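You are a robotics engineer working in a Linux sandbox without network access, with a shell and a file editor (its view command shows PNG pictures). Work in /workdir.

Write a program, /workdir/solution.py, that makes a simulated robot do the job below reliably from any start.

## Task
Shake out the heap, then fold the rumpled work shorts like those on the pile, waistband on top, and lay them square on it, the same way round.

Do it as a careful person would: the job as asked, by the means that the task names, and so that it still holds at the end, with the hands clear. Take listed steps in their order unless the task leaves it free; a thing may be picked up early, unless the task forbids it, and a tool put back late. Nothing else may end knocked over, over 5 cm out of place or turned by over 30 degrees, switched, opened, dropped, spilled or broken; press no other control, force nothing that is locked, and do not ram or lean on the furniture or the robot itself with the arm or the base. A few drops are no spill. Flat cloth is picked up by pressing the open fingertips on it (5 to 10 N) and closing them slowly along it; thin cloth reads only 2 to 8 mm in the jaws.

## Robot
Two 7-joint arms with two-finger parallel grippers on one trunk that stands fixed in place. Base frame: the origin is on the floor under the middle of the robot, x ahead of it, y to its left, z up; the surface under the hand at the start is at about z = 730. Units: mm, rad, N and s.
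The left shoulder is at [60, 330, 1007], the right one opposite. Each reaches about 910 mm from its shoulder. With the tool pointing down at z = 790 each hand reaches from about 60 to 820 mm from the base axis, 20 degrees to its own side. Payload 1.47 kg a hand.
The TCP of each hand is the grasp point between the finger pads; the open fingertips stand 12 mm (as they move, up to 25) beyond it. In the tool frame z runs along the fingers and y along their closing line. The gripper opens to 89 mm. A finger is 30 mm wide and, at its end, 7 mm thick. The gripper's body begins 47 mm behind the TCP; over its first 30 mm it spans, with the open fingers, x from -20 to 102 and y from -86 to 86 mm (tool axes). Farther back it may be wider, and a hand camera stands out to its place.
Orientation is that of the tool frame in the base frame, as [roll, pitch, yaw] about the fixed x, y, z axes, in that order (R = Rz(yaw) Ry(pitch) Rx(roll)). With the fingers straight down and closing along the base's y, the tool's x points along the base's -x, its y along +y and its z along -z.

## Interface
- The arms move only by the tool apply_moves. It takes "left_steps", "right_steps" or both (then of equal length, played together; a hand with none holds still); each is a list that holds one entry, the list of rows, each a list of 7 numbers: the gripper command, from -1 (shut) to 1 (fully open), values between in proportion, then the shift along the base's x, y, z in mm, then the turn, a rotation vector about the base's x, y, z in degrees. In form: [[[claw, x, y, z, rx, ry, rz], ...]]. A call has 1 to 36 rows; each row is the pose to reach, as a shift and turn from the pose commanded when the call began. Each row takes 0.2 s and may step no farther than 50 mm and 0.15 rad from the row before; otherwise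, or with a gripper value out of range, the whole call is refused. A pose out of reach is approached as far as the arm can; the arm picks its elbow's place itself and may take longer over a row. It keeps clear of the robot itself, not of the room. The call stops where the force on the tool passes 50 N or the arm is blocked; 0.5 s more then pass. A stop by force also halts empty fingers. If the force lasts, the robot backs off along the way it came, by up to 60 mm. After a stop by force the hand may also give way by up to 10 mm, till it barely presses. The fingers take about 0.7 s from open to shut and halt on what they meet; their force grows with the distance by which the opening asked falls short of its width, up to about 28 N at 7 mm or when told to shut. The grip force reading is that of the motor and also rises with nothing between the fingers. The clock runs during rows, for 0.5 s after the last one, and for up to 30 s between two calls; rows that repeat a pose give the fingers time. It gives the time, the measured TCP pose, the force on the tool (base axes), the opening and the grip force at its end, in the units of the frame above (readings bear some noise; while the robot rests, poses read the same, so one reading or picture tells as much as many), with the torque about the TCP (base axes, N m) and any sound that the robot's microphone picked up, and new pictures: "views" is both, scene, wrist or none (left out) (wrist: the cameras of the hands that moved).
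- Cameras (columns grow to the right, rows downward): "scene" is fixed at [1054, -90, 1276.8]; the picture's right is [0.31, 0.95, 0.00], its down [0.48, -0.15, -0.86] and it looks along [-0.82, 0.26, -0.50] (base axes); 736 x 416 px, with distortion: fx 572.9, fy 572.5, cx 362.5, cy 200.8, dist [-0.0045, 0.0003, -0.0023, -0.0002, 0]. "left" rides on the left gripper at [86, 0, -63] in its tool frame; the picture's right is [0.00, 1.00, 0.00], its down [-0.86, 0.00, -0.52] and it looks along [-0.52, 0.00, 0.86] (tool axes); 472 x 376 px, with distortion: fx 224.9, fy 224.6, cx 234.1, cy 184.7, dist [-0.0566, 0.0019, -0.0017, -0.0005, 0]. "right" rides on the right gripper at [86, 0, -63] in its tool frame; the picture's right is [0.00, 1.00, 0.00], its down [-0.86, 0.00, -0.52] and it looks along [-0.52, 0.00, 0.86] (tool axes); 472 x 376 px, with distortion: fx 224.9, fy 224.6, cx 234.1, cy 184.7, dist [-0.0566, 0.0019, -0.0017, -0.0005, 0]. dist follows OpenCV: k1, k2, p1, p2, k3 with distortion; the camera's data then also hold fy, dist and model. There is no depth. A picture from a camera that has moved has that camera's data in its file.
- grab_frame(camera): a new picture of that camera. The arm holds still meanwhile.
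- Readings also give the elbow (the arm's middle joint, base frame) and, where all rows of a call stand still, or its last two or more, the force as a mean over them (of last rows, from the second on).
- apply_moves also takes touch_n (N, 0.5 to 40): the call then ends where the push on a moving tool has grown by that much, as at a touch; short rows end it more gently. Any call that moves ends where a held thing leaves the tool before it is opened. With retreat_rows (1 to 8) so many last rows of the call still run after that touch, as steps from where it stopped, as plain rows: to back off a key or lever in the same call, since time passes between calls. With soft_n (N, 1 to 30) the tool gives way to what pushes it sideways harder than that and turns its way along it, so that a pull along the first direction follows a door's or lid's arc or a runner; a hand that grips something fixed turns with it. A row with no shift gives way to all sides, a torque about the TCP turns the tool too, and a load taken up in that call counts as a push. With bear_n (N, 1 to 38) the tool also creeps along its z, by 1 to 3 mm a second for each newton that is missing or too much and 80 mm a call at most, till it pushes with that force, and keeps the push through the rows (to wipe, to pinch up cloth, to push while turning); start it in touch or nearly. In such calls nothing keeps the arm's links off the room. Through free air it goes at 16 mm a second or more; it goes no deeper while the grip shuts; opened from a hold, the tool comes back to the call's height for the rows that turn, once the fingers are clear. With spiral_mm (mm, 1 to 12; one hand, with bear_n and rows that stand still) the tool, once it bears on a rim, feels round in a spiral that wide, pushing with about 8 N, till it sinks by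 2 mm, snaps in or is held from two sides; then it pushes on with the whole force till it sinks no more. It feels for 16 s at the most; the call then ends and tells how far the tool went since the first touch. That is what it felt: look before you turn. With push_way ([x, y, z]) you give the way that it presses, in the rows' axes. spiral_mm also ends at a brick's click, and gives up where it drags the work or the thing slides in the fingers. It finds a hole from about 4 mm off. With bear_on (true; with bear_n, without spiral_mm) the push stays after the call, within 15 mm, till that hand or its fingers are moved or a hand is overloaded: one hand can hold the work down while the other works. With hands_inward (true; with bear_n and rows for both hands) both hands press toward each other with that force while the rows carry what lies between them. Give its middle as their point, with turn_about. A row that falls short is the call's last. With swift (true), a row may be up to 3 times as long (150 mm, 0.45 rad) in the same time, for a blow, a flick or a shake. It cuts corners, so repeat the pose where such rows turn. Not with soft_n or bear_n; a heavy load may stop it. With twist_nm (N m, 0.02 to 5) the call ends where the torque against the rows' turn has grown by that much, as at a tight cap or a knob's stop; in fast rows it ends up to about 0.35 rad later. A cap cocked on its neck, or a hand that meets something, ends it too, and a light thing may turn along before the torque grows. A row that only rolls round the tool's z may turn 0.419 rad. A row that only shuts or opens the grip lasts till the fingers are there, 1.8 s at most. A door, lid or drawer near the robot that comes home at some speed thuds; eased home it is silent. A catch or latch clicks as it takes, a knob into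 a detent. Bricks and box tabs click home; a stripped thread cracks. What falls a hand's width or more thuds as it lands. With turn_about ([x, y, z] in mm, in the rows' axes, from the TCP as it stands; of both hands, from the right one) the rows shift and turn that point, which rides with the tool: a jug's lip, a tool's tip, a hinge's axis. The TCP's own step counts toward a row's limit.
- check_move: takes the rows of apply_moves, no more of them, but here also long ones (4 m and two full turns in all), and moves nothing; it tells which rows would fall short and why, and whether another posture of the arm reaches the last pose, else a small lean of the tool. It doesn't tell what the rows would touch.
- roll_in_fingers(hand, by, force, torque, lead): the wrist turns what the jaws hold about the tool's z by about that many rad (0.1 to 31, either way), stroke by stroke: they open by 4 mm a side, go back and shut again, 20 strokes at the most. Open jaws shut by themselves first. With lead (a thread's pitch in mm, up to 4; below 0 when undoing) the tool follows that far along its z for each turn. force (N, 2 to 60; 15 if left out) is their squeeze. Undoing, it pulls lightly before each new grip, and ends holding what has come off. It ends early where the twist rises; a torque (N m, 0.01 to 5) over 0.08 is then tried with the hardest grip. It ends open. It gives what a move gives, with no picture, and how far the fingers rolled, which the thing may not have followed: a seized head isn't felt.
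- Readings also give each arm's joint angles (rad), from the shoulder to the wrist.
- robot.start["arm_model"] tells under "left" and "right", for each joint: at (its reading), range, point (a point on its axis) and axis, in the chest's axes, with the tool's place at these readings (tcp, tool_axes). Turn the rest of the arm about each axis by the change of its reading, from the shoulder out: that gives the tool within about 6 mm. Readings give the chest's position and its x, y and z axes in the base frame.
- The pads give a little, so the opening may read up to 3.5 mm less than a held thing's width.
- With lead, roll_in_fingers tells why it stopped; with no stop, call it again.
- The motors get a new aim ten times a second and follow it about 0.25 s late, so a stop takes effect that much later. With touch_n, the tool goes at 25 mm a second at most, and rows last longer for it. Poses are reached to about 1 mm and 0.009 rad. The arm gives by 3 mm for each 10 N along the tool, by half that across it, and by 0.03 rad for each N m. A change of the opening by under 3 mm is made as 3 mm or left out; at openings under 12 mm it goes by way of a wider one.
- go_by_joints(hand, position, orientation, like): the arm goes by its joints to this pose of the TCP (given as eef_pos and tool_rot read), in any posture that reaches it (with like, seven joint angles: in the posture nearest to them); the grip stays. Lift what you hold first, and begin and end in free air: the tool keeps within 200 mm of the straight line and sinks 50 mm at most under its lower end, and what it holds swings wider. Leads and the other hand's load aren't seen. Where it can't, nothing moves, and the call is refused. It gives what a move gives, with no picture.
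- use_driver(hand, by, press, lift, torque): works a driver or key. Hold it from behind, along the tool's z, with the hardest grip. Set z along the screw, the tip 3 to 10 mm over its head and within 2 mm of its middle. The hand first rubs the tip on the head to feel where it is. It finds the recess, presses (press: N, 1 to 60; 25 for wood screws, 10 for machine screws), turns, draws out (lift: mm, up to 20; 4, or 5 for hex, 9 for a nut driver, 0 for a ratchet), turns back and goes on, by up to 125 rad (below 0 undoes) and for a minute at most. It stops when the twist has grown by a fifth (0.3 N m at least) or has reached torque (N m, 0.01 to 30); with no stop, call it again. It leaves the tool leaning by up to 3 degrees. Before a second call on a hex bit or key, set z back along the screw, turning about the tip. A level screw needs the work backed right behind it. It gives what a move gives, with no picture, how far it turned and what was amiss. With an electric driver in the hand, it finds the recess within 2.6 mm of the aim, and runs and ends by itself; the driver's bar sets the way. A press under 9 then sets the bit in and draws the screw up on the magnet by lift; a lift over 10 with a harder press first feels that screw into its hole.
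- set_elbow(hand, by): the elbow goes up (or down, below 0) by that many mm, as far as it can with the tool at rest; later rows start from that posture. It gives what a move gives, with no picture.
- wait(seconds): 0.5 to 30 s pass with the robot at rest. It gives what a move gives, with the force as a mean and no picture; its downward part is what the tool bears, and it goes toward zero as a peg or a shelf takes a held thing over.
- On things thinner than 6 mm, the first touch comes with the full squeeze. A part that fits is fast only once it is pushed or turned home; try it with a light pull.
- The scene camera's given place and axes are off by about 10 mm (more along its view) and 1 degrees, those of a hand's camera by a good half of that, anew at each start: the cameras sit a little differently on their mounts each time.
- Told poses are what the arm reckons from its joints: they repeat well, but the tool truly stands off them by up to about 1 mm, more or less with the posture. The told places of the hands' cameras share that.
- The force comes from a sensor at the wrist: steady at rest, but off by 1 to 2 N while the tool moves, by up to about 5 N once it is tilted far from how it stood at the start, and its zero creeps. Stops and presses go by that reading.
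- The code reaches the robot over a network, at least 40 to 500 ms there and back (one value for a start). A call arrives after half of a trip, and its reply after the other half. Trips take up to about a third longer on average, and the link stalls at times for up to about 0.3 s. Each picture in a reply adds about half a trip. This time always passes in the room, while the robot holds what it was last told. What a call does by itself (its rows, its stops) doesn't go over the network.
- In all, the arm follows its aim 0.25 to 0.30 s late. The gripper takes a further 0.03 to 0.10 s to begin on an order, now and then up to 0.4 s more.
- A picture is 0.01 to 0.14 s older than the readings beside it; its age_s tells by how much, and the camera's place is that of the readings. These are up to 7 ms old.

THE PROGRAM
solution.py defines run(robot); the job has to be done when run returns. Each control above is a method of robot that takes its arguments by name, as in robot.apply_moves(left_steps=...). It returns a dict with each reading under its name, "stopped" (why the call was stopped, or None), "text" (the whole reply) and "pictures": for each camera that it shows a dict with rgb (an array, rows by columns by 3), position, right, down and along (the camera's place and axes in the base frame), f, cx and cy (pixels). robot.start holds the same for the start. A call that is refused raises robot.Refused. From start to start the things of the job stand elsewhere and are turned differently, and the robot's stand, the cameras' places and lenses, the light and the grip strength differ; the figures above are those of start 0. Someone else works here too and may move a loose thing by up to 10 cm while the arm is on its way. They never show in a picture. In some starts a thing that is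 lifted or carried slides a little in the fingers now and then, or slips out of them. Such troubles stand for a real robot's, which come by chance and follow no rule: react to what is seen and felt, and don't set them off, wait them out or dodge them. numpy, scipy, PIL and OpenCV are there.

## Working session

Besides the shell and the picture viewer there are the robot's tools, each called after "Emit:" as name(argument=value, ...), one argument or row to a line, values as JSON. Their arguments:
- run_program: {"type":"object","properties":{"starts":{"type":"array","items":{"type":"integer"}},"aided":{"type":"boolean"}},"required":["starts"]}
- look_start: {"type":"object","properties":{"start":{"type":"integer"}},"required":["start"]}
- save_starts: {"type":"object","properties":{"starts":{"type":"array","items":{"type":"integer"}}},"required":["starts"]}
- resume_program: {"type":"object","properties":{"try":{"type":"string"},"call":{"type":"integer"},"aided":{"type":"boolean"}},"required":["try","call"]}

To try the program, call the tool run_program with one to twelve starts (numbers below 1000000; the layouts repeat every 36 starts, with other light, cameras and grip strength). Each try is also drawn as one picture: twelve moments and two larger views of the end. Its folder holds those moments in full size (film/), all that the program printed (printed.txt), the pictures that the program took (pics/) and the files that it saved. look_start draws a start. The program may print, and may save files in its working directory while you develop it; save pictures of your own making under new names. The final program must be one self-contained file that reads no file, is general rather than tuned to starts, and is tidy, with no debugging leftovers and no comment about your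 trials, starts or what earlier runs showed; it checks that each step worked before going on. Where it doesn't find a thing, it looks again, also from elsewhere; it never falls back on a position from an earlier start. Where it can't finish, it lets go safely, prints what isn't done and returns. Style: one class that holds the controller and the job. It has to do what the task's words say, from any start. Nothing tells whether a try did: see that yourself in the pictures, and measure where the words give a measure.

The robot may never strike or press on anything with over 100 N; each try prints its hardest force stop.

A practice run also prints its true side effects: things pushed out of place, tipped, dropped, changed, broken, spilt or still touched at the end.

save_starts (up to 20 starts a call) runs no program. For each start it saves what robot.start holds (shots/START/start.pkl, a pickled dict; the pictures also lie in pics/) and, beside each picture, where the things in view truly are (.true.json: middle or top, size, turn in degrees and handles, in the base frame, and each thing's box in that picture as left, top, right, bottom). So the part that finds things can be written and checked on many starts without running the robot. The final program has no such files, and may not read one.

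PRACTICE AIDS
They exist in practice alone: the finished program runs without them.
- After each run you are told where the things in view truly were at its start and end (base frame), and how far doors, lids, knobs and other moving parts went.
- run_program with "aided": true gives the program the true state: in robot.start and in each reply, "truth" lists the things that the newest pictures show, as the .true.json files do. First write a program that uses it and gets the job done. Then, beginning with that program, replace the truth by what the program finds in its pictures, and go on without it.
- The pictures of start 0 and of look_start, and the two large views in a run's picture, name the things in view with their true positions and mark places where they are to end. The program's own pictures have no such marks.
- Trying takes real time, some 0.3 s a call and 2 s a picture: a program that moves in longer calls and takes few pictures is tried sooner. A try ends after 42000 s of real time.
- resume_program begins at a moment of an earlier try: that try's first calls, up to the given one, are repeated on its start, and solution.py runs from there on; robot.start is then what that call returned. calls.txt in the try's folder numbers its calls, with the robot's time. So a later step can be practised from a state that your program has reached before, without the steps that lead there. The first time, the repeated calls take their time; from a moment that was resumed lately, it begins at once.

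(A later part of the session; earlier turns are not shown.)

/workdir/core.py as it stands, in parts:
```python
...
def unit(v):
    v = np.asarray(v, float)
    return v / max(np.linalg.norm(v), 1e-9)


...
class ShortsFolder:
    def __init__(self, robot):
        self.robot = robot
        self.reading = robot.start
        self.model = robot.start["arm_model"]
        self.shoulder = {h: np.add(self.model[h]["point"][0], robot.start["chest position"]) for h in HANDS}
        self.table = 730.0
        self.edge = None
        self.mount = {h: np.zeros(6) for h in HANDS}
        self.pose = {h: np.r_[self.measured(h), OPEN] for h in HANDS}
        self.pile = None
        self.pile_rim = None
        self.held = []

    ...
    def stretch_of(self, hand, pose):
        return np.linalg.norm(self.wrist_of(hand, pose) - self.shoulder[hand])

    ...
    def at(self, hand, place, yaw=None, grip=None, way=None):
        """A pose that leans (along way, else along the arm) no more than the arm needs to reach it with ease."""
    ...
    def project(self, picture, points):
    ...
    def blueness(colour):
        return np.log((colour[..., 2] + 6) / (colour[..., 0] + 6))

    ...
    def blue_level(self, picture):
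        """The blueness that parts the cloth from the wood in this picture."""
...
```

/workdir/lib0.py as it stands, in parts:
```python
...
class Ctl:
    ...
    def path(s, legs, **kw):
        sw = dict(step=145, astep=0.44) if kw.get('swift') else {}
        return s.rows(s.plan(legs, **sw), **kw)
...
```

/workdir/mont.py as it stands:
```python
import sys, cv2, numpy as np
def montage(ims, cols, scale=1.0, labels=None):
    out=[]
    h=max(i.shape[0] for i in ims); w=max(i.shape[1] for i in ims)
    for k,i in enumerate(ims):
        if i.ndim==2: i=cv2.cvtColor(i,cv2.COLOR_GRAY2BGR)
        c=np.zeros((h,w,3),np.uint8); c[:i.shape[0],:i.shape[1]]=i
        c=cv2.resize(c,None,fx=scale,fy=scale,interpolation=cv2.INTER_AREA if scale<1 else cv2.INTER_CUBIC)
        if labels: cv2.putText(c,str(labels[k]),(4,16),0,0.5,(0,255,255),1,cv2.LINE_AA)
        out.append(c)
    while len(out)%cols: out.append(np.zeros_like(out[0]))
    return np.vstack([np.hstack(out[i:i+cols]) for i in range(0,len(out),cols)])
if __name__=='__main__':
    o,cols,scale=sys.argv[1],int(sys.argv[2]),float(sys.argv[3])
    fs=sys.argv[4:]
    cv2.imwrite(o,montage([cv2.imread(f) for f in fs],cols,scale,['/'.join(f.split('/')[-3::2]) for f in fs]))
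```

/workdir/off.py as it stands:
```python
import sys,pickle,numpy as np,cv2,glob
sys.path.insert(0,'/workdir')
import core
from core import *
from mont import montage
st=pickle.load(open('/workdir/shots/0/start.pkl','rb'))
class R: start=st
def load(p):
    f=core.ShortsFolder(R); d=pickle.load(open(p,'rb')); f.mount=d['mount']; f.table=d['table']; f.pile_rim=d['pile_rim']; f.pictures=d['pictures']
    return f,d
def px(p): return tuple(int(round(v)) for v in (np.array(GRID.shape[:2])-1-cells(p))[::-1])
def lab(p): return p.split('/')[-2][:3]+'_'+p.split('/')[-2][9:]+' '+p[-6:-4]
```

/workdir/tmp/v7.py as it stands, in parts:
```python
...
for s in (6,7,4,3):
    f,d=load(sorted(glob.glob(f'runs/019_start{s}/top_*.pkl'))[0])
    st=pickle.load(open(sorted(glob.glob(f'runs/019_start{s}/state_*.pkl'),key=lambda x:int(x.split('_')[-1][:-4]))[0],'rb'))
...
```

View /workdir/tmp/a.png

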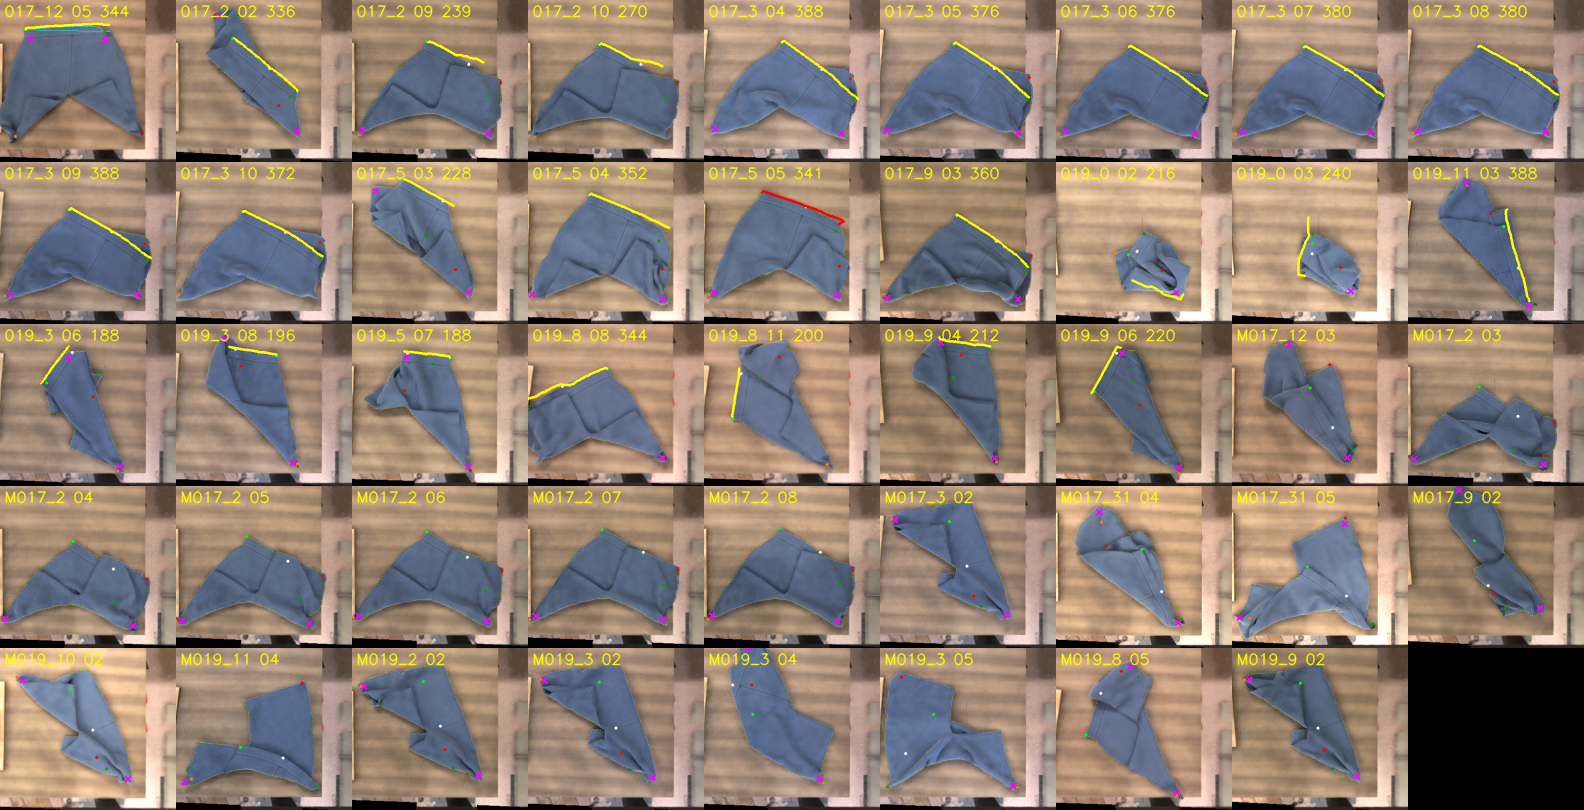

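```bash
cd /workdir && cat > tmp/f3.py <<'E'
import sys,json,re; sys.path.insert(0,'/workdir')
from off import *
ims=[];lb=[]
res={1:108,2:115,3:151,4:122,5:151,6:133,7:140,11:150}
for s in res:
    f,d=load(sorted(glob.glob(f'runs/019_start{s}/top_*.pkl'))[-1])
    sc=sorted(glob.glob(f'runs/019_start{s}/pics/*_scene.png'))[-6:]
    out=[]
    for k in (0,1):
        p=sc[k].replace('scene','left'); pic=json.load(open(p[:-3]+'json')); pic['hand']='left'; pic['rgb']=cv2.imread(p)[...,::-1]
        for q in ('position','right','down','along'): pic[q]=np.array(pic[q])
        # tool from camera
        Rc=np.column_stack([pic['right'],pic['down'],pic['along']]); Rt=Rc@np.array([[0,1,0],[-.857,0,-.515],[-.515,0,.857]])
        tip=pic['position']+Rt@[-86,0,63+24]
        left=unit(-pic['right'][:2]); ahead=np.array([left[1],-left[0]])
        a,l=np.meshgrid(np.arange(120,-60,-1.),np.arange(100,-200,-1.),indexing='ij')
        P=np.dstack([tip[:2]+a[...,None]*ahead+l[...,None]*left,np.full(a.shape,tip[2]-230)])
        u,v=f.project(pic,P); c=cv2.remap(pic['rgb'].astype(np.float32),u,v,cv2.INTER_LINEAR)
        m=f.blueness(c)>f.blue_level(pic)
        im=np.ascontiguousarray(np.clip(c*1.4,0,255).astype(np.uint8)[...,::-1]); cv2.line(im,(100,0),(100,180),(0,255,255),1); cv2.line(im,(0,120),(300,120),(0,255,255),1)
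        ims.append(im); lb.append('%d %d'%(s,res[s]-127))
cv2.imwrite('tmp/a.png',montage(ims,4,1.3,lb))
E
python tmp/f3.py
```

```text
(no output)
```

View /workdir/tmp/a.png

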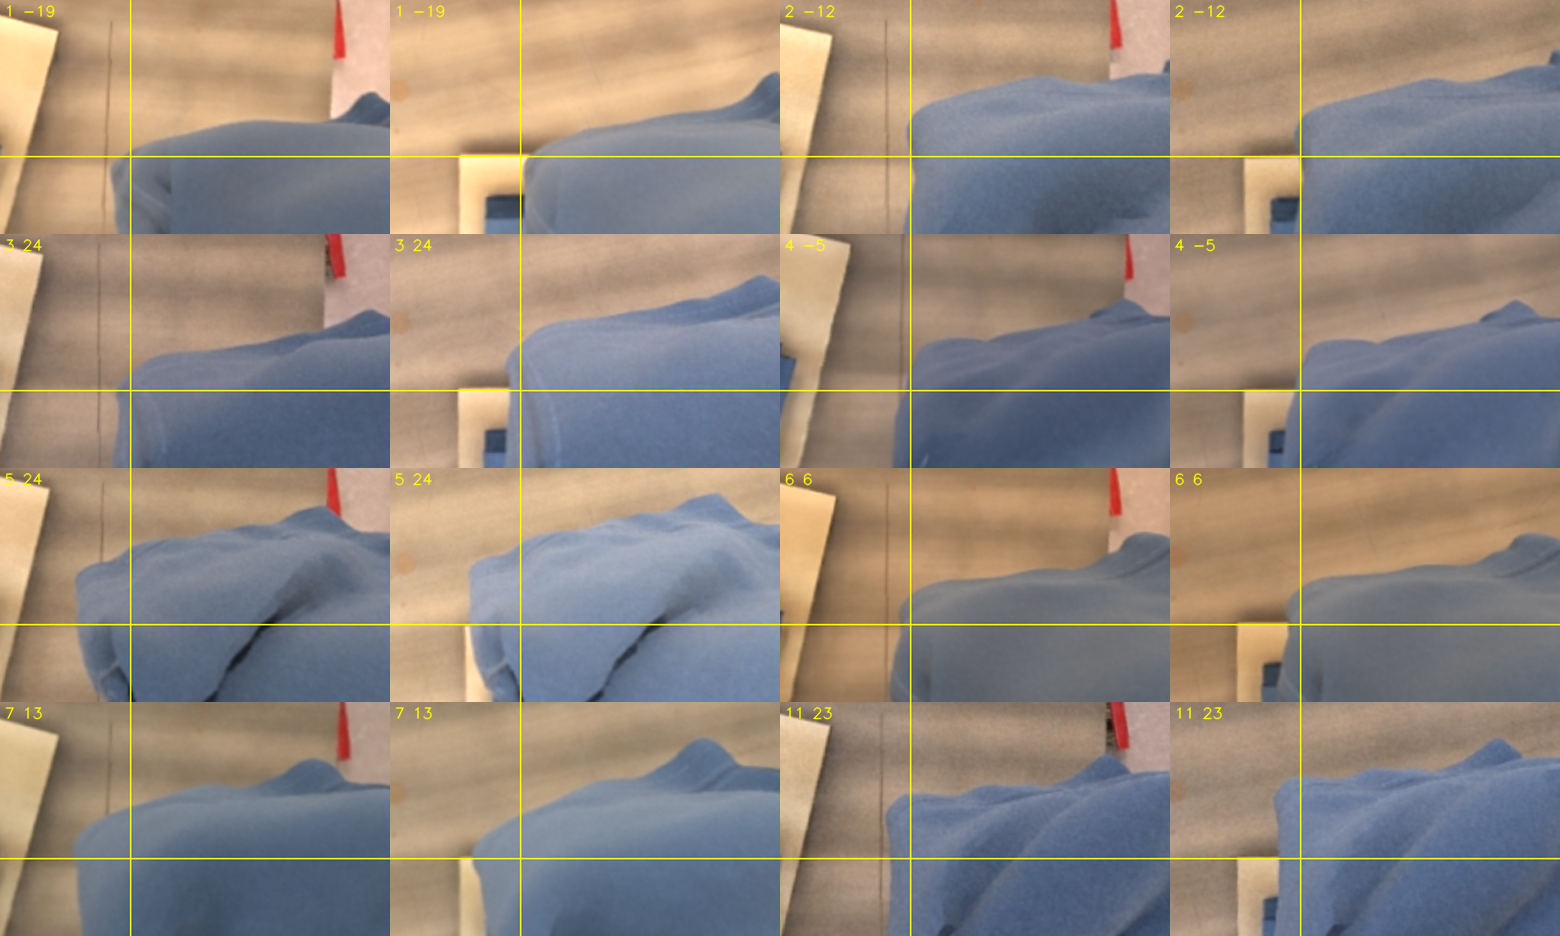

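```bash
cd /workdir && for s in 1 2 3 4 5 6 7 11; do sed -n '/== z/,$p' runs/019_start$s/log.txt | sed -n '12p' | grep -oE " [lr]\[[^]]*\]| w[0-9.]+/[0-9]+" | tr '\n' ' '; echo; done; for s in 2 4 6 10; do grep -A9 "== waist" runs/019_start$s/log.txt | grep swift | cut -c1-170; done
python - <<'E'
from off import *
f=ShortsFolder(R)
for x,y,h in ((800,20,560),(815,20,410),(800,60,560),(815,60,410),(790,100,410),(780,60,540),(620,100,560),(760,100,440),(600,200,670)):
    p=f.at('right',[x,y,730+h]); print((x,y,h),round(f.stretch_of('right',p)),p[4:6].round())
E
```

```text
 l[492, 140, 1119]  w2.7/5  r[509, -106, 1096]  w13.9/24 
 l[489, 139, 1118]  w2.7/5  r[495, -109, 1096]  w6.1/18 
 l[480, 130, 1120]  w2.3/28  r[491, -108, 1105]  w9.4/28 
 l[464, 152, 1120]  w2.4/7  r[474, -106, 1098]  w3.2/28 
 l[486, 133, 1120]  w2.9/28  r[500, -106, 1096]  w11.3/24 
 l[485, 138, 1120]  w2.0/10  r[492, -109, 1095]  w7.5/16 
 l[492, 138, 1119]  w3.5/27  r[510, -108, 1096]  w5.2/19 
 l[479, 128, 1120]  w9.5/25  r[489, -112, 1095]  w4.2/28 
#64 apply {'swift': True} t170.1 r49 l[557, 354, 1323] F[-0.2, -0.4, -3.0] w3.7/7 e331 q[-0.6, 0.0, -0.8] r[560, 6, 1324] F[-0.9, 0.3, -1.1] w4.4/8 e-292 q[0.4, -0.0, -0.
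#95 apply {'swift': True} t233.7 r37 l[559, 350, 1324] F[0.2, -0.9, -1.3] w3.7/28 e331 q[-0.3, 0.0, -0.8] r[558, 9, 1323] F[-1.5, 0.0, -1.0] w3.7/28 e-291 q[0.4, -0.0, -0
#114 apply {'swift': True} t382.2 r29 l[559, 355, 1324] F[1.2, -0.3, -1.5] w3.2/28 e332 q[-0.3, 0.0, -0.8] r[558, 3, 1323] F[-0.7, 0.2, -0.8] w1.9/28 e-291 q[0.3, -0.0, -
#134 apply {'swift': True} t433.9 r29 l[559, 348, 1323] F[1.0, -0.4, -2.5] w3.5/27 e331 q[-0.4, 0.0, -0.8] r[559, 10, 1323] F[-0.3, 1.3, -1.1] w2.9/12 e-290 q[0.3, -0.0, 
#64 apply {'swift': True} t198.0 r36 l[558, 352, 1323] F[0.9, -0.5, -1.9] w3.7/5 e333 q[-0.0, 0.0, -0.8] r[558, 10, 1324] F[0.4, 0.3, -1.7] w3.7/7 e-293 q[0.5, -0.1, -0.1
#105 apply {'swift': True} t340.2 r119 l[558, 347, 1324] F[-0.4, -1.5, -0.9] w3.3/28 e329 q[-0.9, 0.0, -0.8] r[558, 12, 1323] F[-0.1, 1.8, -1.2] w3.9/28 e-291 q[0.4, -0.1
(800, 20, 560) 613 [74. 35.]
(815, 20, 410) 611 [54. 25.]
(800, 60, 560) 625 [78. 41.]
(815, 60, 410) 616 [59. 30.]
(790, 100, 410) 613 [57. 34.]
(780, 60, 540) 614 [67. 36.]
(620, 100, 560) 613 [38. 29.]
(760, 100, 440) 611 [51. 31.]
(600, 200, 670) 613 [59. 57.]
```

```bash
cd /workdir && ls && wc -l core.py dev.py exp.py
```

```text
__pycache__
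body.py
calib.py
core.py
dev.py
exp.py
fake.py
fin.py
geo.py
kin.py
lib0.py
mk.sh
mont.py
off.py
pics
runs
shots
solution.py
start0
tmp
tops.py
  917 core.py
   61 dev.py
   58 exp.py
 1036 total
```

```bash
cd /workdir && sed -n 1,470p core.py
```

```text
"""Shakes out a heap of shorts, folds them like those on the pile and lays them on it."""
import cv2
import numpy as np
from scipy import ndimage
from scipy.optimize import least_squares
from scipy.spatial.transform import Rotation

HANDS = ("left", "right")
SIDES = (("left", 1), ("right", -1))
CRAMPED = {"left": 240.0, "right": 340.0}     # least mm from shoulder to wrist; nearer, the elbow swings out
DOWN = np.diag([1.0, -1.0, -1.0])
CELL = 2.0                                    # mm per cell of the map of the table
MAP_X, MAP_Y = np.arange(140, 1020, CELL), np.arange(-260, 1000, CELL)
GRID = np.stack(np.meshgrid(MAP_X, MAP_Y, indexing="ij"), -1)
OPEN, SHUT = 1.0, -1.0
TABLE_NEAR = 225.0
BOARD_HALF, BOARD_TOP, PILE_TOP = 180.0, 12.0, 44.0
HOLD_AT, HOLD_WIDTH = 245.0, 264.0            # mm from the waist's edge to the grips at the cross fold; width there
# Outlines in mm. HALF and FLAT: x from the waist's edge (0) to the hems, y from the centre line.
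HALF = np.array([(0, 0), (0, 190), (-40, 191), (-70, 205), (-150, 240), (-270, 278), (-370, 293), (-470, 297),
                 (-470, 75), (-268, 0)], float) * [1, -1]
FLAT = np.vstack([HALF[1:], HALF[-2:0:-1] * [1, -1]])
# PACKET: from the middle of folded shorts, x toward the waistband and y toward the centre fold.
PACKET = np.array([(135, 153), (133, -35), (93, -37), (64, -53), (64, -129), (52, -131), (52, -146), (-25, -142),
                   (-105, -129), (-133, -116), (-133, 153)], float)


class Unfinished(Exception):
    pass


def unit(v):
    v = np.asarray(v, float)
    return v / max(np.linalg.norm(v), 1e-9)


def heading(v):
    return float(np.degrees(np.arctan2(v[1], v[0])))


def toward(angle):
    return np.array([np.cos(np.radians(angle)), np.sin(np.radians(angle))])


def wrap(angle, period=360.0):
    return (angle + period / 2) % period - period / 2


def cells(points):
    """Row and column in the map of points on the table."""
    return (np.asarray(points, float)[..., :2] - GRID[0, 0]) / CELL


def fill(polygon):
    mask = np.zeros(GRID.shape[:2], np.uint8)
    cv2.fillPoly(mask, [np.round(cells(polygon)[:, ::-1] * 16).astype(np.int32)], 1, shift=4)
    return mask > 0


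def outline(mask):
    rims = cv2.findContours(mask.astype(np.uint8), cv2.RETR_EXTERNAL, cv2.CHAIN_APPROX_NONE)[0]
    return max(rims, key=len)[:, 0, ::-1] * CELL + GRID[0, 0]


def placed(points, place):
    """Points of an outline on the table; place is [x, y, turn in degrees]."""
    c, s = toward(place[2])
    return np.asarray(points, float) @ [[c, s], [-s, c]] + place[:2]


def spaced(polygon, step):
    polygon = np.vstack([polygon, polygon[:1]])
    way = np.r_[0, np.cumsum(np.linalg.norm(np.diff(polygon, axis=0), axis=1))]
    return np.column_stack([np.interp(np.arange(0, way[-1], step), way, c) for c in polygon.T])


def distance_to(mask):
    """A function that gives how far points lie outside a silhouette (below 0 inside)."""
    field = (ndimage.distance_transform_edt(~mask) - ndimage.distance_transform_edt(mask)) * CELL
    field -= np.sign(field) * CELL / 2
    return lambda points: ndimage.map_coordinates(field, cells(np.atleast_2d(points)).T, order=1, mode="nearest")


def fit(shape, mask, turns, edge=-np.inf):
    """Lays an outline on a silhouette; returns its place and how far its points on the table lie outside."""
    points, distance, middle = spaced(shape, 10), distance_to(mask), GRID[mask].mean(0)
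    tries = []
    for turn in turns:
        place = np.r_[middle - placed(points.mean(0), [0, 0, turn]), turn]
        for _ in range(3):
            kept = points[placed(points, place)[:, 1] > edge + 12]
            result = least_squares(lambda p: distance(placed(kept, p)), place,
                                   loss="cauchy", f_scale=5, x_scale=[1, 1, 0.25])
            place = result.x
        tries.append(result)
    best = min(tries, key=lambda result: result.cost)
    return best.x, best.fun


def smooth_rim(mask, step=4.0):
    """Evenly spaced points counter-clockwise round a silhouette."""
    rim = ndimage.gaussian_filter1d(outline(mask), 1.5, axis=0, mode="wrap")
    if cv2.contourArea(rim.astype(np.float32), True) < 0:
        rim = rim[::-1]
    return spaced(rim, step)


def bends(rim, reach=7):
    """How sharply a rim turns at each point (degrees, convex above 0), and the way out there."""
    before, after = rim - np.roll(rim, reach, 0), np.roll(rim, -reach, 0) - rim
    first = np.degrees(np.arctan2(before[:, 1], before[:, 0]))
    turn = wrap(np.degrees(np.arctan2(after[:, 1], after[:, 0])) - first)
    return turn, toward(first + turn / 2 - 90).T


def way_through(mask, a, b):
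    """The length of the shortest way between two points that stays in a silhouette, with one bend at the most."""
    distance = distance_to(mask)
    via = np.vstack([a, smooth_rim(mask, 10)])
    parts = np.linspace(0, 1, 30)[:, None, None]
    ways = np.concatenate([end + (via - end) * parts for end in (a, b)])
    outside = distance(ways.reshape(-1, 2)).reshape(-1, len(via)).max(0)
    lengths = np.linalg.norm(via - a, axis=1) + np.linalg.norm(via - b, axis=1)
    return lengths[np.argmin(lengths + 10 * np.maximum(outside, 8))]


class ShortsFolder:
    def __init__(self, robot):
        self.robot = robot
        self.reading = robot.start
        self.model = robot.start["arm_model"]
        self.shoulder = {h: np.add(self.model[h]["point"][0], robot.start["chest position"]) for h in HANDS}
        self.table = 730.0
        self.edge = None
        self.mount = {h: np.zeros(6) for h in HANDS}
        self.pose = {h: np.r_[self.measured(h), OPEN] for h in HANDS}
        self.pile = None
        self.pile_rim = None
        self.held = []

    # ---- Motion. A pose is [x, y, z, yaw, lean x, lean y, grip], its angles in degrees. ----

    @staticmethod
    def rotation(pose):
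        lean = Rotation.from_rotvec([-pose[5], pose[4], 0], degrees=True).inv()
        return (lean * Rotation.from_euler("z", pose[3], degrees=True)).as_matrix() @ DOWN

    def measured(self, hand):
        place = np.array(self.reading[hand + "_eef_pos"], float)
        axes = Rotation.from_euler("xyz", self.reading[hand + "_tool_rot"]).as_matrix()
        lean = unit(axes[:2, 2]) * np.degrees(np.arccos(np.clip(-axes[2, 2], -1, 1)))
        upright = self.rotation(np.r_[place, 0, lean]).T @ axes
        roll = np.degrees(self.reading[hand + "_joint angles"][6]) * (1 if hand == "left" else -1)
        guess = heading(place - self.shoulder[hand]) + roll
        return np.r_[place, guess + wrap(-heading(upright[:, 0]) - guess), lean]

    def wrist_of(self, hand, pose):
        along = self.rotation(pose)[:, 2]
        out = unit(np.r_[(pose[:3] - self.shoulder[hand])[:2], 0])
        return pose[:3] - 247 * along - 76 * unit(np.cross(np.cross(out, [0, 0, 1]), along))

    def stretch_of(self, hand, pose):
        return np.linalg.norm(self.wrist_of(hand, pose) - self.shoulder[hand])

    def clearance(self, poses):
        """The least gap between the two arms, each taken as a chain of balls."""
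        balls = []
        for hand, pose in poses.items():
            shoulder, wrist, axes = self.shoulder[hand], self.wrist_of(hand, pose), self.rotation(pose)
            span, way = min(np.linalg.norm(wrist - shoulder), 648), unit(wrist - shoulder)
            ahead = (298 ** 2 - 351 ** 2 + span ** 2) / (2 * span)
            elbow = shoulder + ahead * way + np.sqrt(298 ** 2 - ahead ** 2) * unit([0, 0, 1] - way[2] * way)
            chain = np.vstack([np.linspace(a, b, 6) for a, b in (
                (shoulder, elbow), (elbow, wrist), (pose[:3] - 247 * axes[:, 2], pose[:3] - 120 * axes[:, 2]))])
            hand_balls = pose[:3] + np.array([(0, 45, -65), (0, -45, -65), (100, 0, -75)]) @ axes.T
            balls.append((np.vstack([chain, hand_balls]), np.r_[np.full(len(chain), 50), 38, 38, 38]))
        (a, size_a), (b, size_b) = balls
        return (np.linalg.norm(a[:, None] - b, axis=2) - size_a[:, None] - size_b).min()

    def at(self, hand, place, yaw=None, grip=None, way=None):
        """A pose that leans (along way, else along the arm) no more than the arm needs to reach it with ease."""
        now = self.pose[hand]
        pose = np.r_[place, now[3] if yaw is None else yaw, 0, 0, now[6] if grip is None else grip]
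        out = unit((pose[:3] - self.shoulder[hand])[:2]) if way is None else way
        options = []
        for lean in np.arange(-30, 1, 2.0) if self.stretch_of(hand, pose) < CRAMPED[hand] else np.arange(0, 92, 2.0):
            pose[4:6] = lean * out
            span = self.stretch_of(hand, pose)
            options.append((max(span - 615, 0) + max(CRAMPED[hand] - span, 0) + 0.3 * abs(lean), lean))
        pose[4:6] = min(options)[1] * out
        return pose

    def play(self, rows, **options):
        """Plays equally long lists of poses, one for each hand that moves."""
        views = options.pop("views", "none")
        count = len(next(iter(rows.values())))
        for first in range(0, count, 36):
            steps = {}
            for hand, poses in rows.items():
                start, back = self.pose[hand], self.rotation(self.pose[hand]).T
                steps[hand + "_steps"] = [[
                    [float(np.clip(p[6], -1, 1)), *(p[:3] - start[:3]).tolist(),
                     *Rotation.from_matrix(self.rotation(p) @ back).as_rotvec(degrees=True).tolist()]
                    for p in poses[first:first + 36]]]
            self.reading = self.robot.apply_moves(**steps, **options,
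                                                  views=views if first + 36 >= count else "none")
            cut = bool(self.reading["stopped"]) or "out of reach" in self.reading["text"]
            for hand, poses in rows.items():
                self.pose[hand] = poses[first:first + 36][-1].copy()
                real = self.measured(hand)
                if cut or "bear_n" in options or np.linalg.norm(real[:3] - self.pose[hand][:3]) > 8:
                    self.pose[hand][:6] = real
            if "right" in rows and self.reading["right_elbow"][1] < -440:
                self.reading = dict(self.robot.set_elbow(hand="right", by=300), pictures=self.reading.get("pictures"))
            if cut:
                return False
        return True

    def move(self, *legs, step=48.0, **options):
        """Goes through legs {hand: pose, "rows": least number of rows} on straight lines."""
        turn = 25.0 if options.get("swift") else 8.0
        now = {h: self.pose[h] for h in HANDS if any(h in leg for leg in legs)}
        rows = {h: [] for h in now}
        for leg in legs:
            change = {h: leg.get(h, now[h]) - now[h] for h in now}
            count = max(max(np.linalg.norm(d[:3]) / leg.get("step", step),
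                            (abs(d[3]) + np.linalg.norm(d[4:6])) / turn) for d in change.values())
            count = max(int(np.ceil(count)), leg.get("rows", 1))
            for h in now:
                rows[h] += [now[h] + change[h] * (i + 1) / count for i in range(count)]
                now[h] = now[h] + change[h]
        return self.play(rows, **options)

    def shifted(self, hand, by=(0, 0, 0), grip=None):
        pose = self.pose[hand].copy()
        pose[:3] += by
        if grip is not None:
            pose[6] = grip
        return pose

    def rest_pose(self, hand):
        return self.at(hand, [480, 480, 1100] if hand == "left" else [480, -260, 1050], 0, OPEN)

    def straighten(self, hand):
        """Brings the elbow into the upright plane of the arm."""
        pose = self.pose[hand]
        side = 1 if hand == "left" else -1
        bearing = heading(pose[:3] - self.shoulder[hand])
        like = list(self.reading[hand + "_joint angles"])
        if abs(like[2]) < 0.35:
            return
        like[0], like[2], like[4] = -side * np.radians(bearing), 0.0, 0.0
        like[6] = side * np.radians(pose[3] - bearing)
        try:
            self.reading = self.robot.go_by_joints(
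                hand=hand, position=pose[:3].tolist(), like=[float(q) for q in like],
                orientation=Rotation.from_matrix(self.rotation(pose)).as_euler("xyz").tolist())
        except self.robot.Refused:
            return
        self.pose[hand][:6] = self.measured(hand)

    def rest(self):
        self.move({h: self.rest_pose(h) for h in HANDS})
        for hand in HANDS:
            self.straighten(hand)

    # ---- Cameras ----

    def eye(self, place, yaw=0.0, lean=(25, 0)):
        """The pose that puts the hand's camera at this place."""
        pose = np.r_[place, yaw, lean, OPEN]
        pose[:3] -= self.rotation(pose) @ [86, 0, -63]
        return pose

    def look(self, **poses):
        self.move(poses, {"rows": 2}, views="wrist")
        pictures = self.reading["pictures"]
        return {h: dict(pictures[h] if h in pictures else self.robot.grab_frame(camera=h)["pictures"][h], hand=h)
                for h in poses}

    def frame(self, picture, mount=None):
        """The camera's true place and axes."""
        mount = self.mount[picture["hand"]] if mount is None else mount
        axes = np.column_stack([picture["right"], picture["down"], picture["along"]])
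        return picture["position"] + axes @ mount[:3], axes @ Rotation.from_rotvec(mount[3:] / 1000).as_matrix()

    def project(self, picture, points):
        place, axes = self.frame(picture)
        local = (points - place) @ axes
        x, y = np.moveaxis(local[..., :2] / np.maximum(local[..., 2:], 1), -1, 0)
        k1, k2, p1, p2, k3 = picture["dist"]
        r2 = np.minimum(x * x + y * y, 4)
        gain = 1 + r2 * (k1 + r2 * (k2 + r2 * k3))
        u = picture["f"] * (x * gain + 2 * p1 * x * y + p2 * (r2 + 2 * x * x)) + picture["cx"]
        v = picture["fy"] * (y * gain + p1 * (r2 + 2 * y * y) + 2 * p2 * x * y) + picture["cy"]
        return u.astype(np.float32), v.astype(np.float32)

    @staticmethod
    def clear_of_fingers(picture):
        height, width = picture["rgb"].shape[:2]
        mask = np.zeros((height, width), np.uint8)
        mask[2:int(0.53 * height), 2:-2] = 255
        mask[2:int(0.86 * height), int(0.39 * width):int(0.61 * width)] = 255
        return mask

    def calibrate(self, pictures):
        """Finds how a camera sits on its mount from features seen in several of its pictures.

        Returns the places of those features."""
        sift, found = cv2.SIFT_create(contrastThreshold=0.008), []
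        for pic in pictures:
            grey = cv2.createCLAHE(2.0, (4, 4)).apply(cv2.cvtColor(pic["rgb"], cv2.COLOR_RGB2GRAY))
            keys, marks = sift.detectAndCompute(grey, self.clear_of_fingers(pic))
            lens = np.array([[pic["f"], 0, pic["cx"]], [0, pic["fy"], pic["cy"]], [0, 0, 1]])
            flat = cv2.undistortPoints(np.array([[k.pt] for k in keys]), lens, np.array(pic["dist"], float))
            found.append((np.c_[flat[:, 0], np.ones(len(keys))], marks))
        pairs = np.array([(i, j, *found[i][0][a.queryIdx], *found[j][0][a.trainIdx])
                          for i in range(len(found)) for j in range(i)
                          for a, b in cv2.BFMatcher().knnMatch(found[i][1], found[j][1], k=2)
                          if a.distance < 0.8 * b.distance])

        def cross(mount, pairs):
            places, axes = map(np.array, zip(*(self.frame(pic, mount) for pic in pictures)))
            i, j = pairs[:, :2].astype(int).T
            a, b = np.einsum("nij,nj->ni", axes[i], pairs[:, 2:5]), np.einsum("nij,nj->ni", axes[j], pairs[:, 5:])
            normal, base = np.cross(a, b), places[j] - places[i]
            size = (normal ** 2).sum(1) + 1e-12
            far_a, far_b = ((np.cross(base, d) * normal).sum(1) / size for d in (b, a))
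            miss = (base * normal).sum(1) / np.sqrt(size) / np.hypot(far_a, far_b) * pictures[0]["f"]
            return miss, places[i] + a * far_a[:, None], np.minimum(far_a, far_b)

        mount = np.zeros(6)
        for limit in (12, 3, 1.2):
            miss, points, far = cross(mount, pairs)
            good = (abs(miss) < limit) & (far > 150) & (points[:, 2] > -100)
            mount = least_squares(lambda m: np.r_[cross(m, pairs[good])[0], m / 20], mount,
                                  loss="cauchy", f_scale=limit / 3).x
        self.mount[pictures[0]["hand"]] = mount
        return cross(mount, pairs[good])[1]

    def top_view(self, picture, height):
        """The picture's colours on a level plane over the map, and where it shows them."""
        u, v = self.project(picture, np.dstack([GRID, np.full(GRID.shape[:2], height)]))
        colour = cv2.remap(picture["rgb"].astype(np.float32), u, v, cv2.INTER_LINEAR)
        return colour, cv2.remap(self.clear_of_fingers(picture), u, v, cv2.INTER_NEAREST) > 0

    @staticmethod
    def blueness(colour):
        return np.log((colour[..., 2] + 6) / (colour[..., 0] + 6))

    def cloth_map(self, pictures, height, skip_pile=True):
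        """Where every picture that shows a cell shows cloth, and where any shows the cell at all."""
        least = np.full(GRID.shape[:2], np.inf)
        for pic in pictures:
            colour, shown = self.top_view(pic, height)
            if skip_pile and self.pile_rim is not None:
                place = self.frame(pic)[0]
                shadow = np.vstack([place[:2] + (self.pile_rim - place[:2]) * (place[2] - height) / (place[2] - z)
                                    for z in (self.table + 10, self.table + 48)])
                hull = cv2.convexHull(shadow.astype(np.float32))[:, 0]
                shown &= ~ndimage.binary_dilation(fill(hull), iterations=3)
            value = self.blueness(cv2.GaussianBlur(colour, (0, 0), 0.8)) - self.blue_level(pic)
            least = np.where(shown, np.minimum(least, value), least)
        seen = np.isfinite(least)
        return ndimage.binary_opening(seen & (least > 0), iterations=2), seen

    def blue_level(self, picture):
        """The blueness that parts the cloth from the wood in this picture."""
        colour, shown = self.top_view(picture, self.table)
        values = self.blueness(colour)[shown & (GRID[..., 0] > 240) & (GRID[..., 1] > -60)]
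        wood, cloth = np.percentile(values, [10, 99])
        for _ in range(3):
            middle = (wood + cloth) / 2
            wood, cloth = np.median(values[values <= middle]), np.median(values[values >= middle])
        return wood + max(0.6 * (cloth - wood), 0.4)

    @staticmethod
    def blobs(mask, least=4000):
        labels, count = ndimage.label(mask)
        parts = [labels == i + 1 for i in range(count)]
        parts = [ndimage.binary_fill_holes(p) for p in parts if p.sum() * CELL ** 2 > least]
        return sorted(parts, key=np.sum, reverse=True)

    def get_bearings(self):
        """Calibrates both hand cameras and finds the table's height and the pile."""
        self.move({h: self.at(h, [self.pose[h][0], 400 if h == "left" else -180, 1080]) for h in HANDS})
        self.rest()
        views = [self.look(left=self.eye(*a), right=self.eye(*b)) for a, b in (
            (([560, 620, 1180], 0, (25, 0)), ([560, -20, 1180], 20, (18, 15))),
            (([540, 640, 1100], 60, (20, 5)), ([540, -20, 1100], 80, (10, 25))),
            (([620, 440, 1150], -60, (10, -10)), ([580, -20, 1130], -30, (12, 5))),
            (([700, 520, 1100], 0, (0, 5)), ([680, -80, 1100], 20, (-5, 20))),
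            (([580, 380, 1200], -10, (35, 5)), ([580, -150, 1150], 30, (25, 30))))]
        points = np.vstack([self.calibrate([v[h] for v in views]) for h in HANDS])
        near = points[(points[:, 0] > 260) & (points[:, 1] > -50) & (abs(points[:, 2] - self.table) < 25), 2]
        self.table = float(max(near, key=lambda z: (abs(near - z) < 3).sum()))
        self.table = float(np.median(near[abs(near - self.table) < 4]))
        self.rest()
        self.find_pile()

    def find_pile(self):
        """Finds where the folded shorts lie and how they are turned."""
        self.pile_rim = None
        middle = np.array([540.0, 620.0]) if self.pile is None else self.pile[:2]
        self.pictures = [self.look(left=self.eye([*(middle + shift), self.table + 450], 0, lean))["left"]
                         for shift, lean in (((0, 40), (22, 0)), ((110, -60), (8, 10)))]
        parts = self.blobs(self.cloth_map(self.pictures, self.table + 38)[0], 30000)
        if not parts:
            raise Unfinished("the pile is not to be seen")
        mask = max(parts, key=lambda part: GRID[part][:, 1].mean())
        self.pile, misfit = fit(PACKET, mask, range(-45, 46, 15))
        self.pile_rim = placed(PACKET, self.pile)
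        return mask, misfit

    def floor(self, point):
        """The height of what lies under the cloth at this point: table, board or pile."""
        u, v = placed(point - self.pile[:2], [0, 0, -self.pile[2]])
        if abs(u) < 160 and abs(v) < 180:
            return self.table + PILE_TOP
        return self.table + (BOARD_TOP if max(abs(u - 4), abs(v - 5)) < BOARD_HALF + 35 else 0)

    def free_width(self):
        """How far to the left the table is free of the board."""
        return placed(np.array([(1, -1), (-1, -1)]) * BOARD_HALF + (4, 5), self.pile)[:, 1].min()

    def find_edge(self):
        """The y of the table's right edge, as the sharpest line along x that all pictures agree on."""
        xs, ys = np.arange(260, 800, 6.0), np.arange(-180, 20, 1.0)
        points, scores = np.stack(np.broadcast_arrays(xs[:, None], ys, self.table), -1), []
        for pic in self.pictures:
            u, v = self.project(pic, points)
            colour = np.log(cv2.remap(pic["rgb"].astype(np.float32), u, v, cv2.INTER_LINEAR) + 8)
            shown = cv2.remap(self.clear_of_fingers(pic), u, v, cv2.INTER_NEAREST).all(1)
            change = np.linalg.norm(ndimage.gaussian_filter1d(colour, 1.5, axis=1, order=1), axis=2)
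            scores.append(np.median(change[shown], 0))
        return ys[np.argmax(np.min(scores, 0))]

    def survey(self):
        """Looks at the free part of the table from above and returns the shorts' silhouette."""
        self.move({h: self.at(h, np.r_[self.pose[h][:2], max(self.pose[h][2], self.table + 150)]) for h in HANDS})
        self.move({"right": self.rest_pose("right")})
        self.straighten("right")
        self.pictures = [self.look(left=self.eye(place, 0, lean))["left"] for place, lean in (
            ([620, 180, 1230], (22, -5)), ([420, 180, 1230], (10, -5)))]
        self.straighten("left")
        if self.edge is None:
            self.edge = self.find_edge()
        mask, self.seen = self.cloth_map(self.pictures, self.table + 6)
        parts = self.blobs(mask, 12000)
        if not parts:
            raise Unfinished("the shorts are not to be seen on the table")
        return parts[0]

    def feel_table(self, mask):
        """Touches a bare spot of the table to learn its height."""
        spots = np.array([(x, y) for x in (320, 520, 700) for y in (40, 180, 320)], float)
        spot = spots[np.argmax(distance_to(mask)(spots))]
        low, high = (self.stance("left", spot, 0, 0, self.table + height, turns=[0])[0] for height in (-15, 25))
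        self.move({"left": self.at("left", high[:3] + (0, 0, 150), 0, SHUT)}, {"left": high})
        if not self.move({"left": low}, step=10, touch_n=4):
            self.table = self.pose["left"][2] + 24 * self.rotation(self.pose["left"])[2, 2]
        self.move({"left": self.shifted("left", (0, 0, 170))})

    def trace_seam(self, start, along, inward, length, height):
        """Follows the thin dark line under the waistband, whose upper edge sets out from start.

        Returns how clear it is and its points."""
        steps, depths = np.arange(0, length, 4.0), np.arange(-20, 104, 2.0)
        points = start + steps[:, None, None] * along + depths[:, None] * inward
        dark = np.zeros((len(steps), len(depths) - 6))
```

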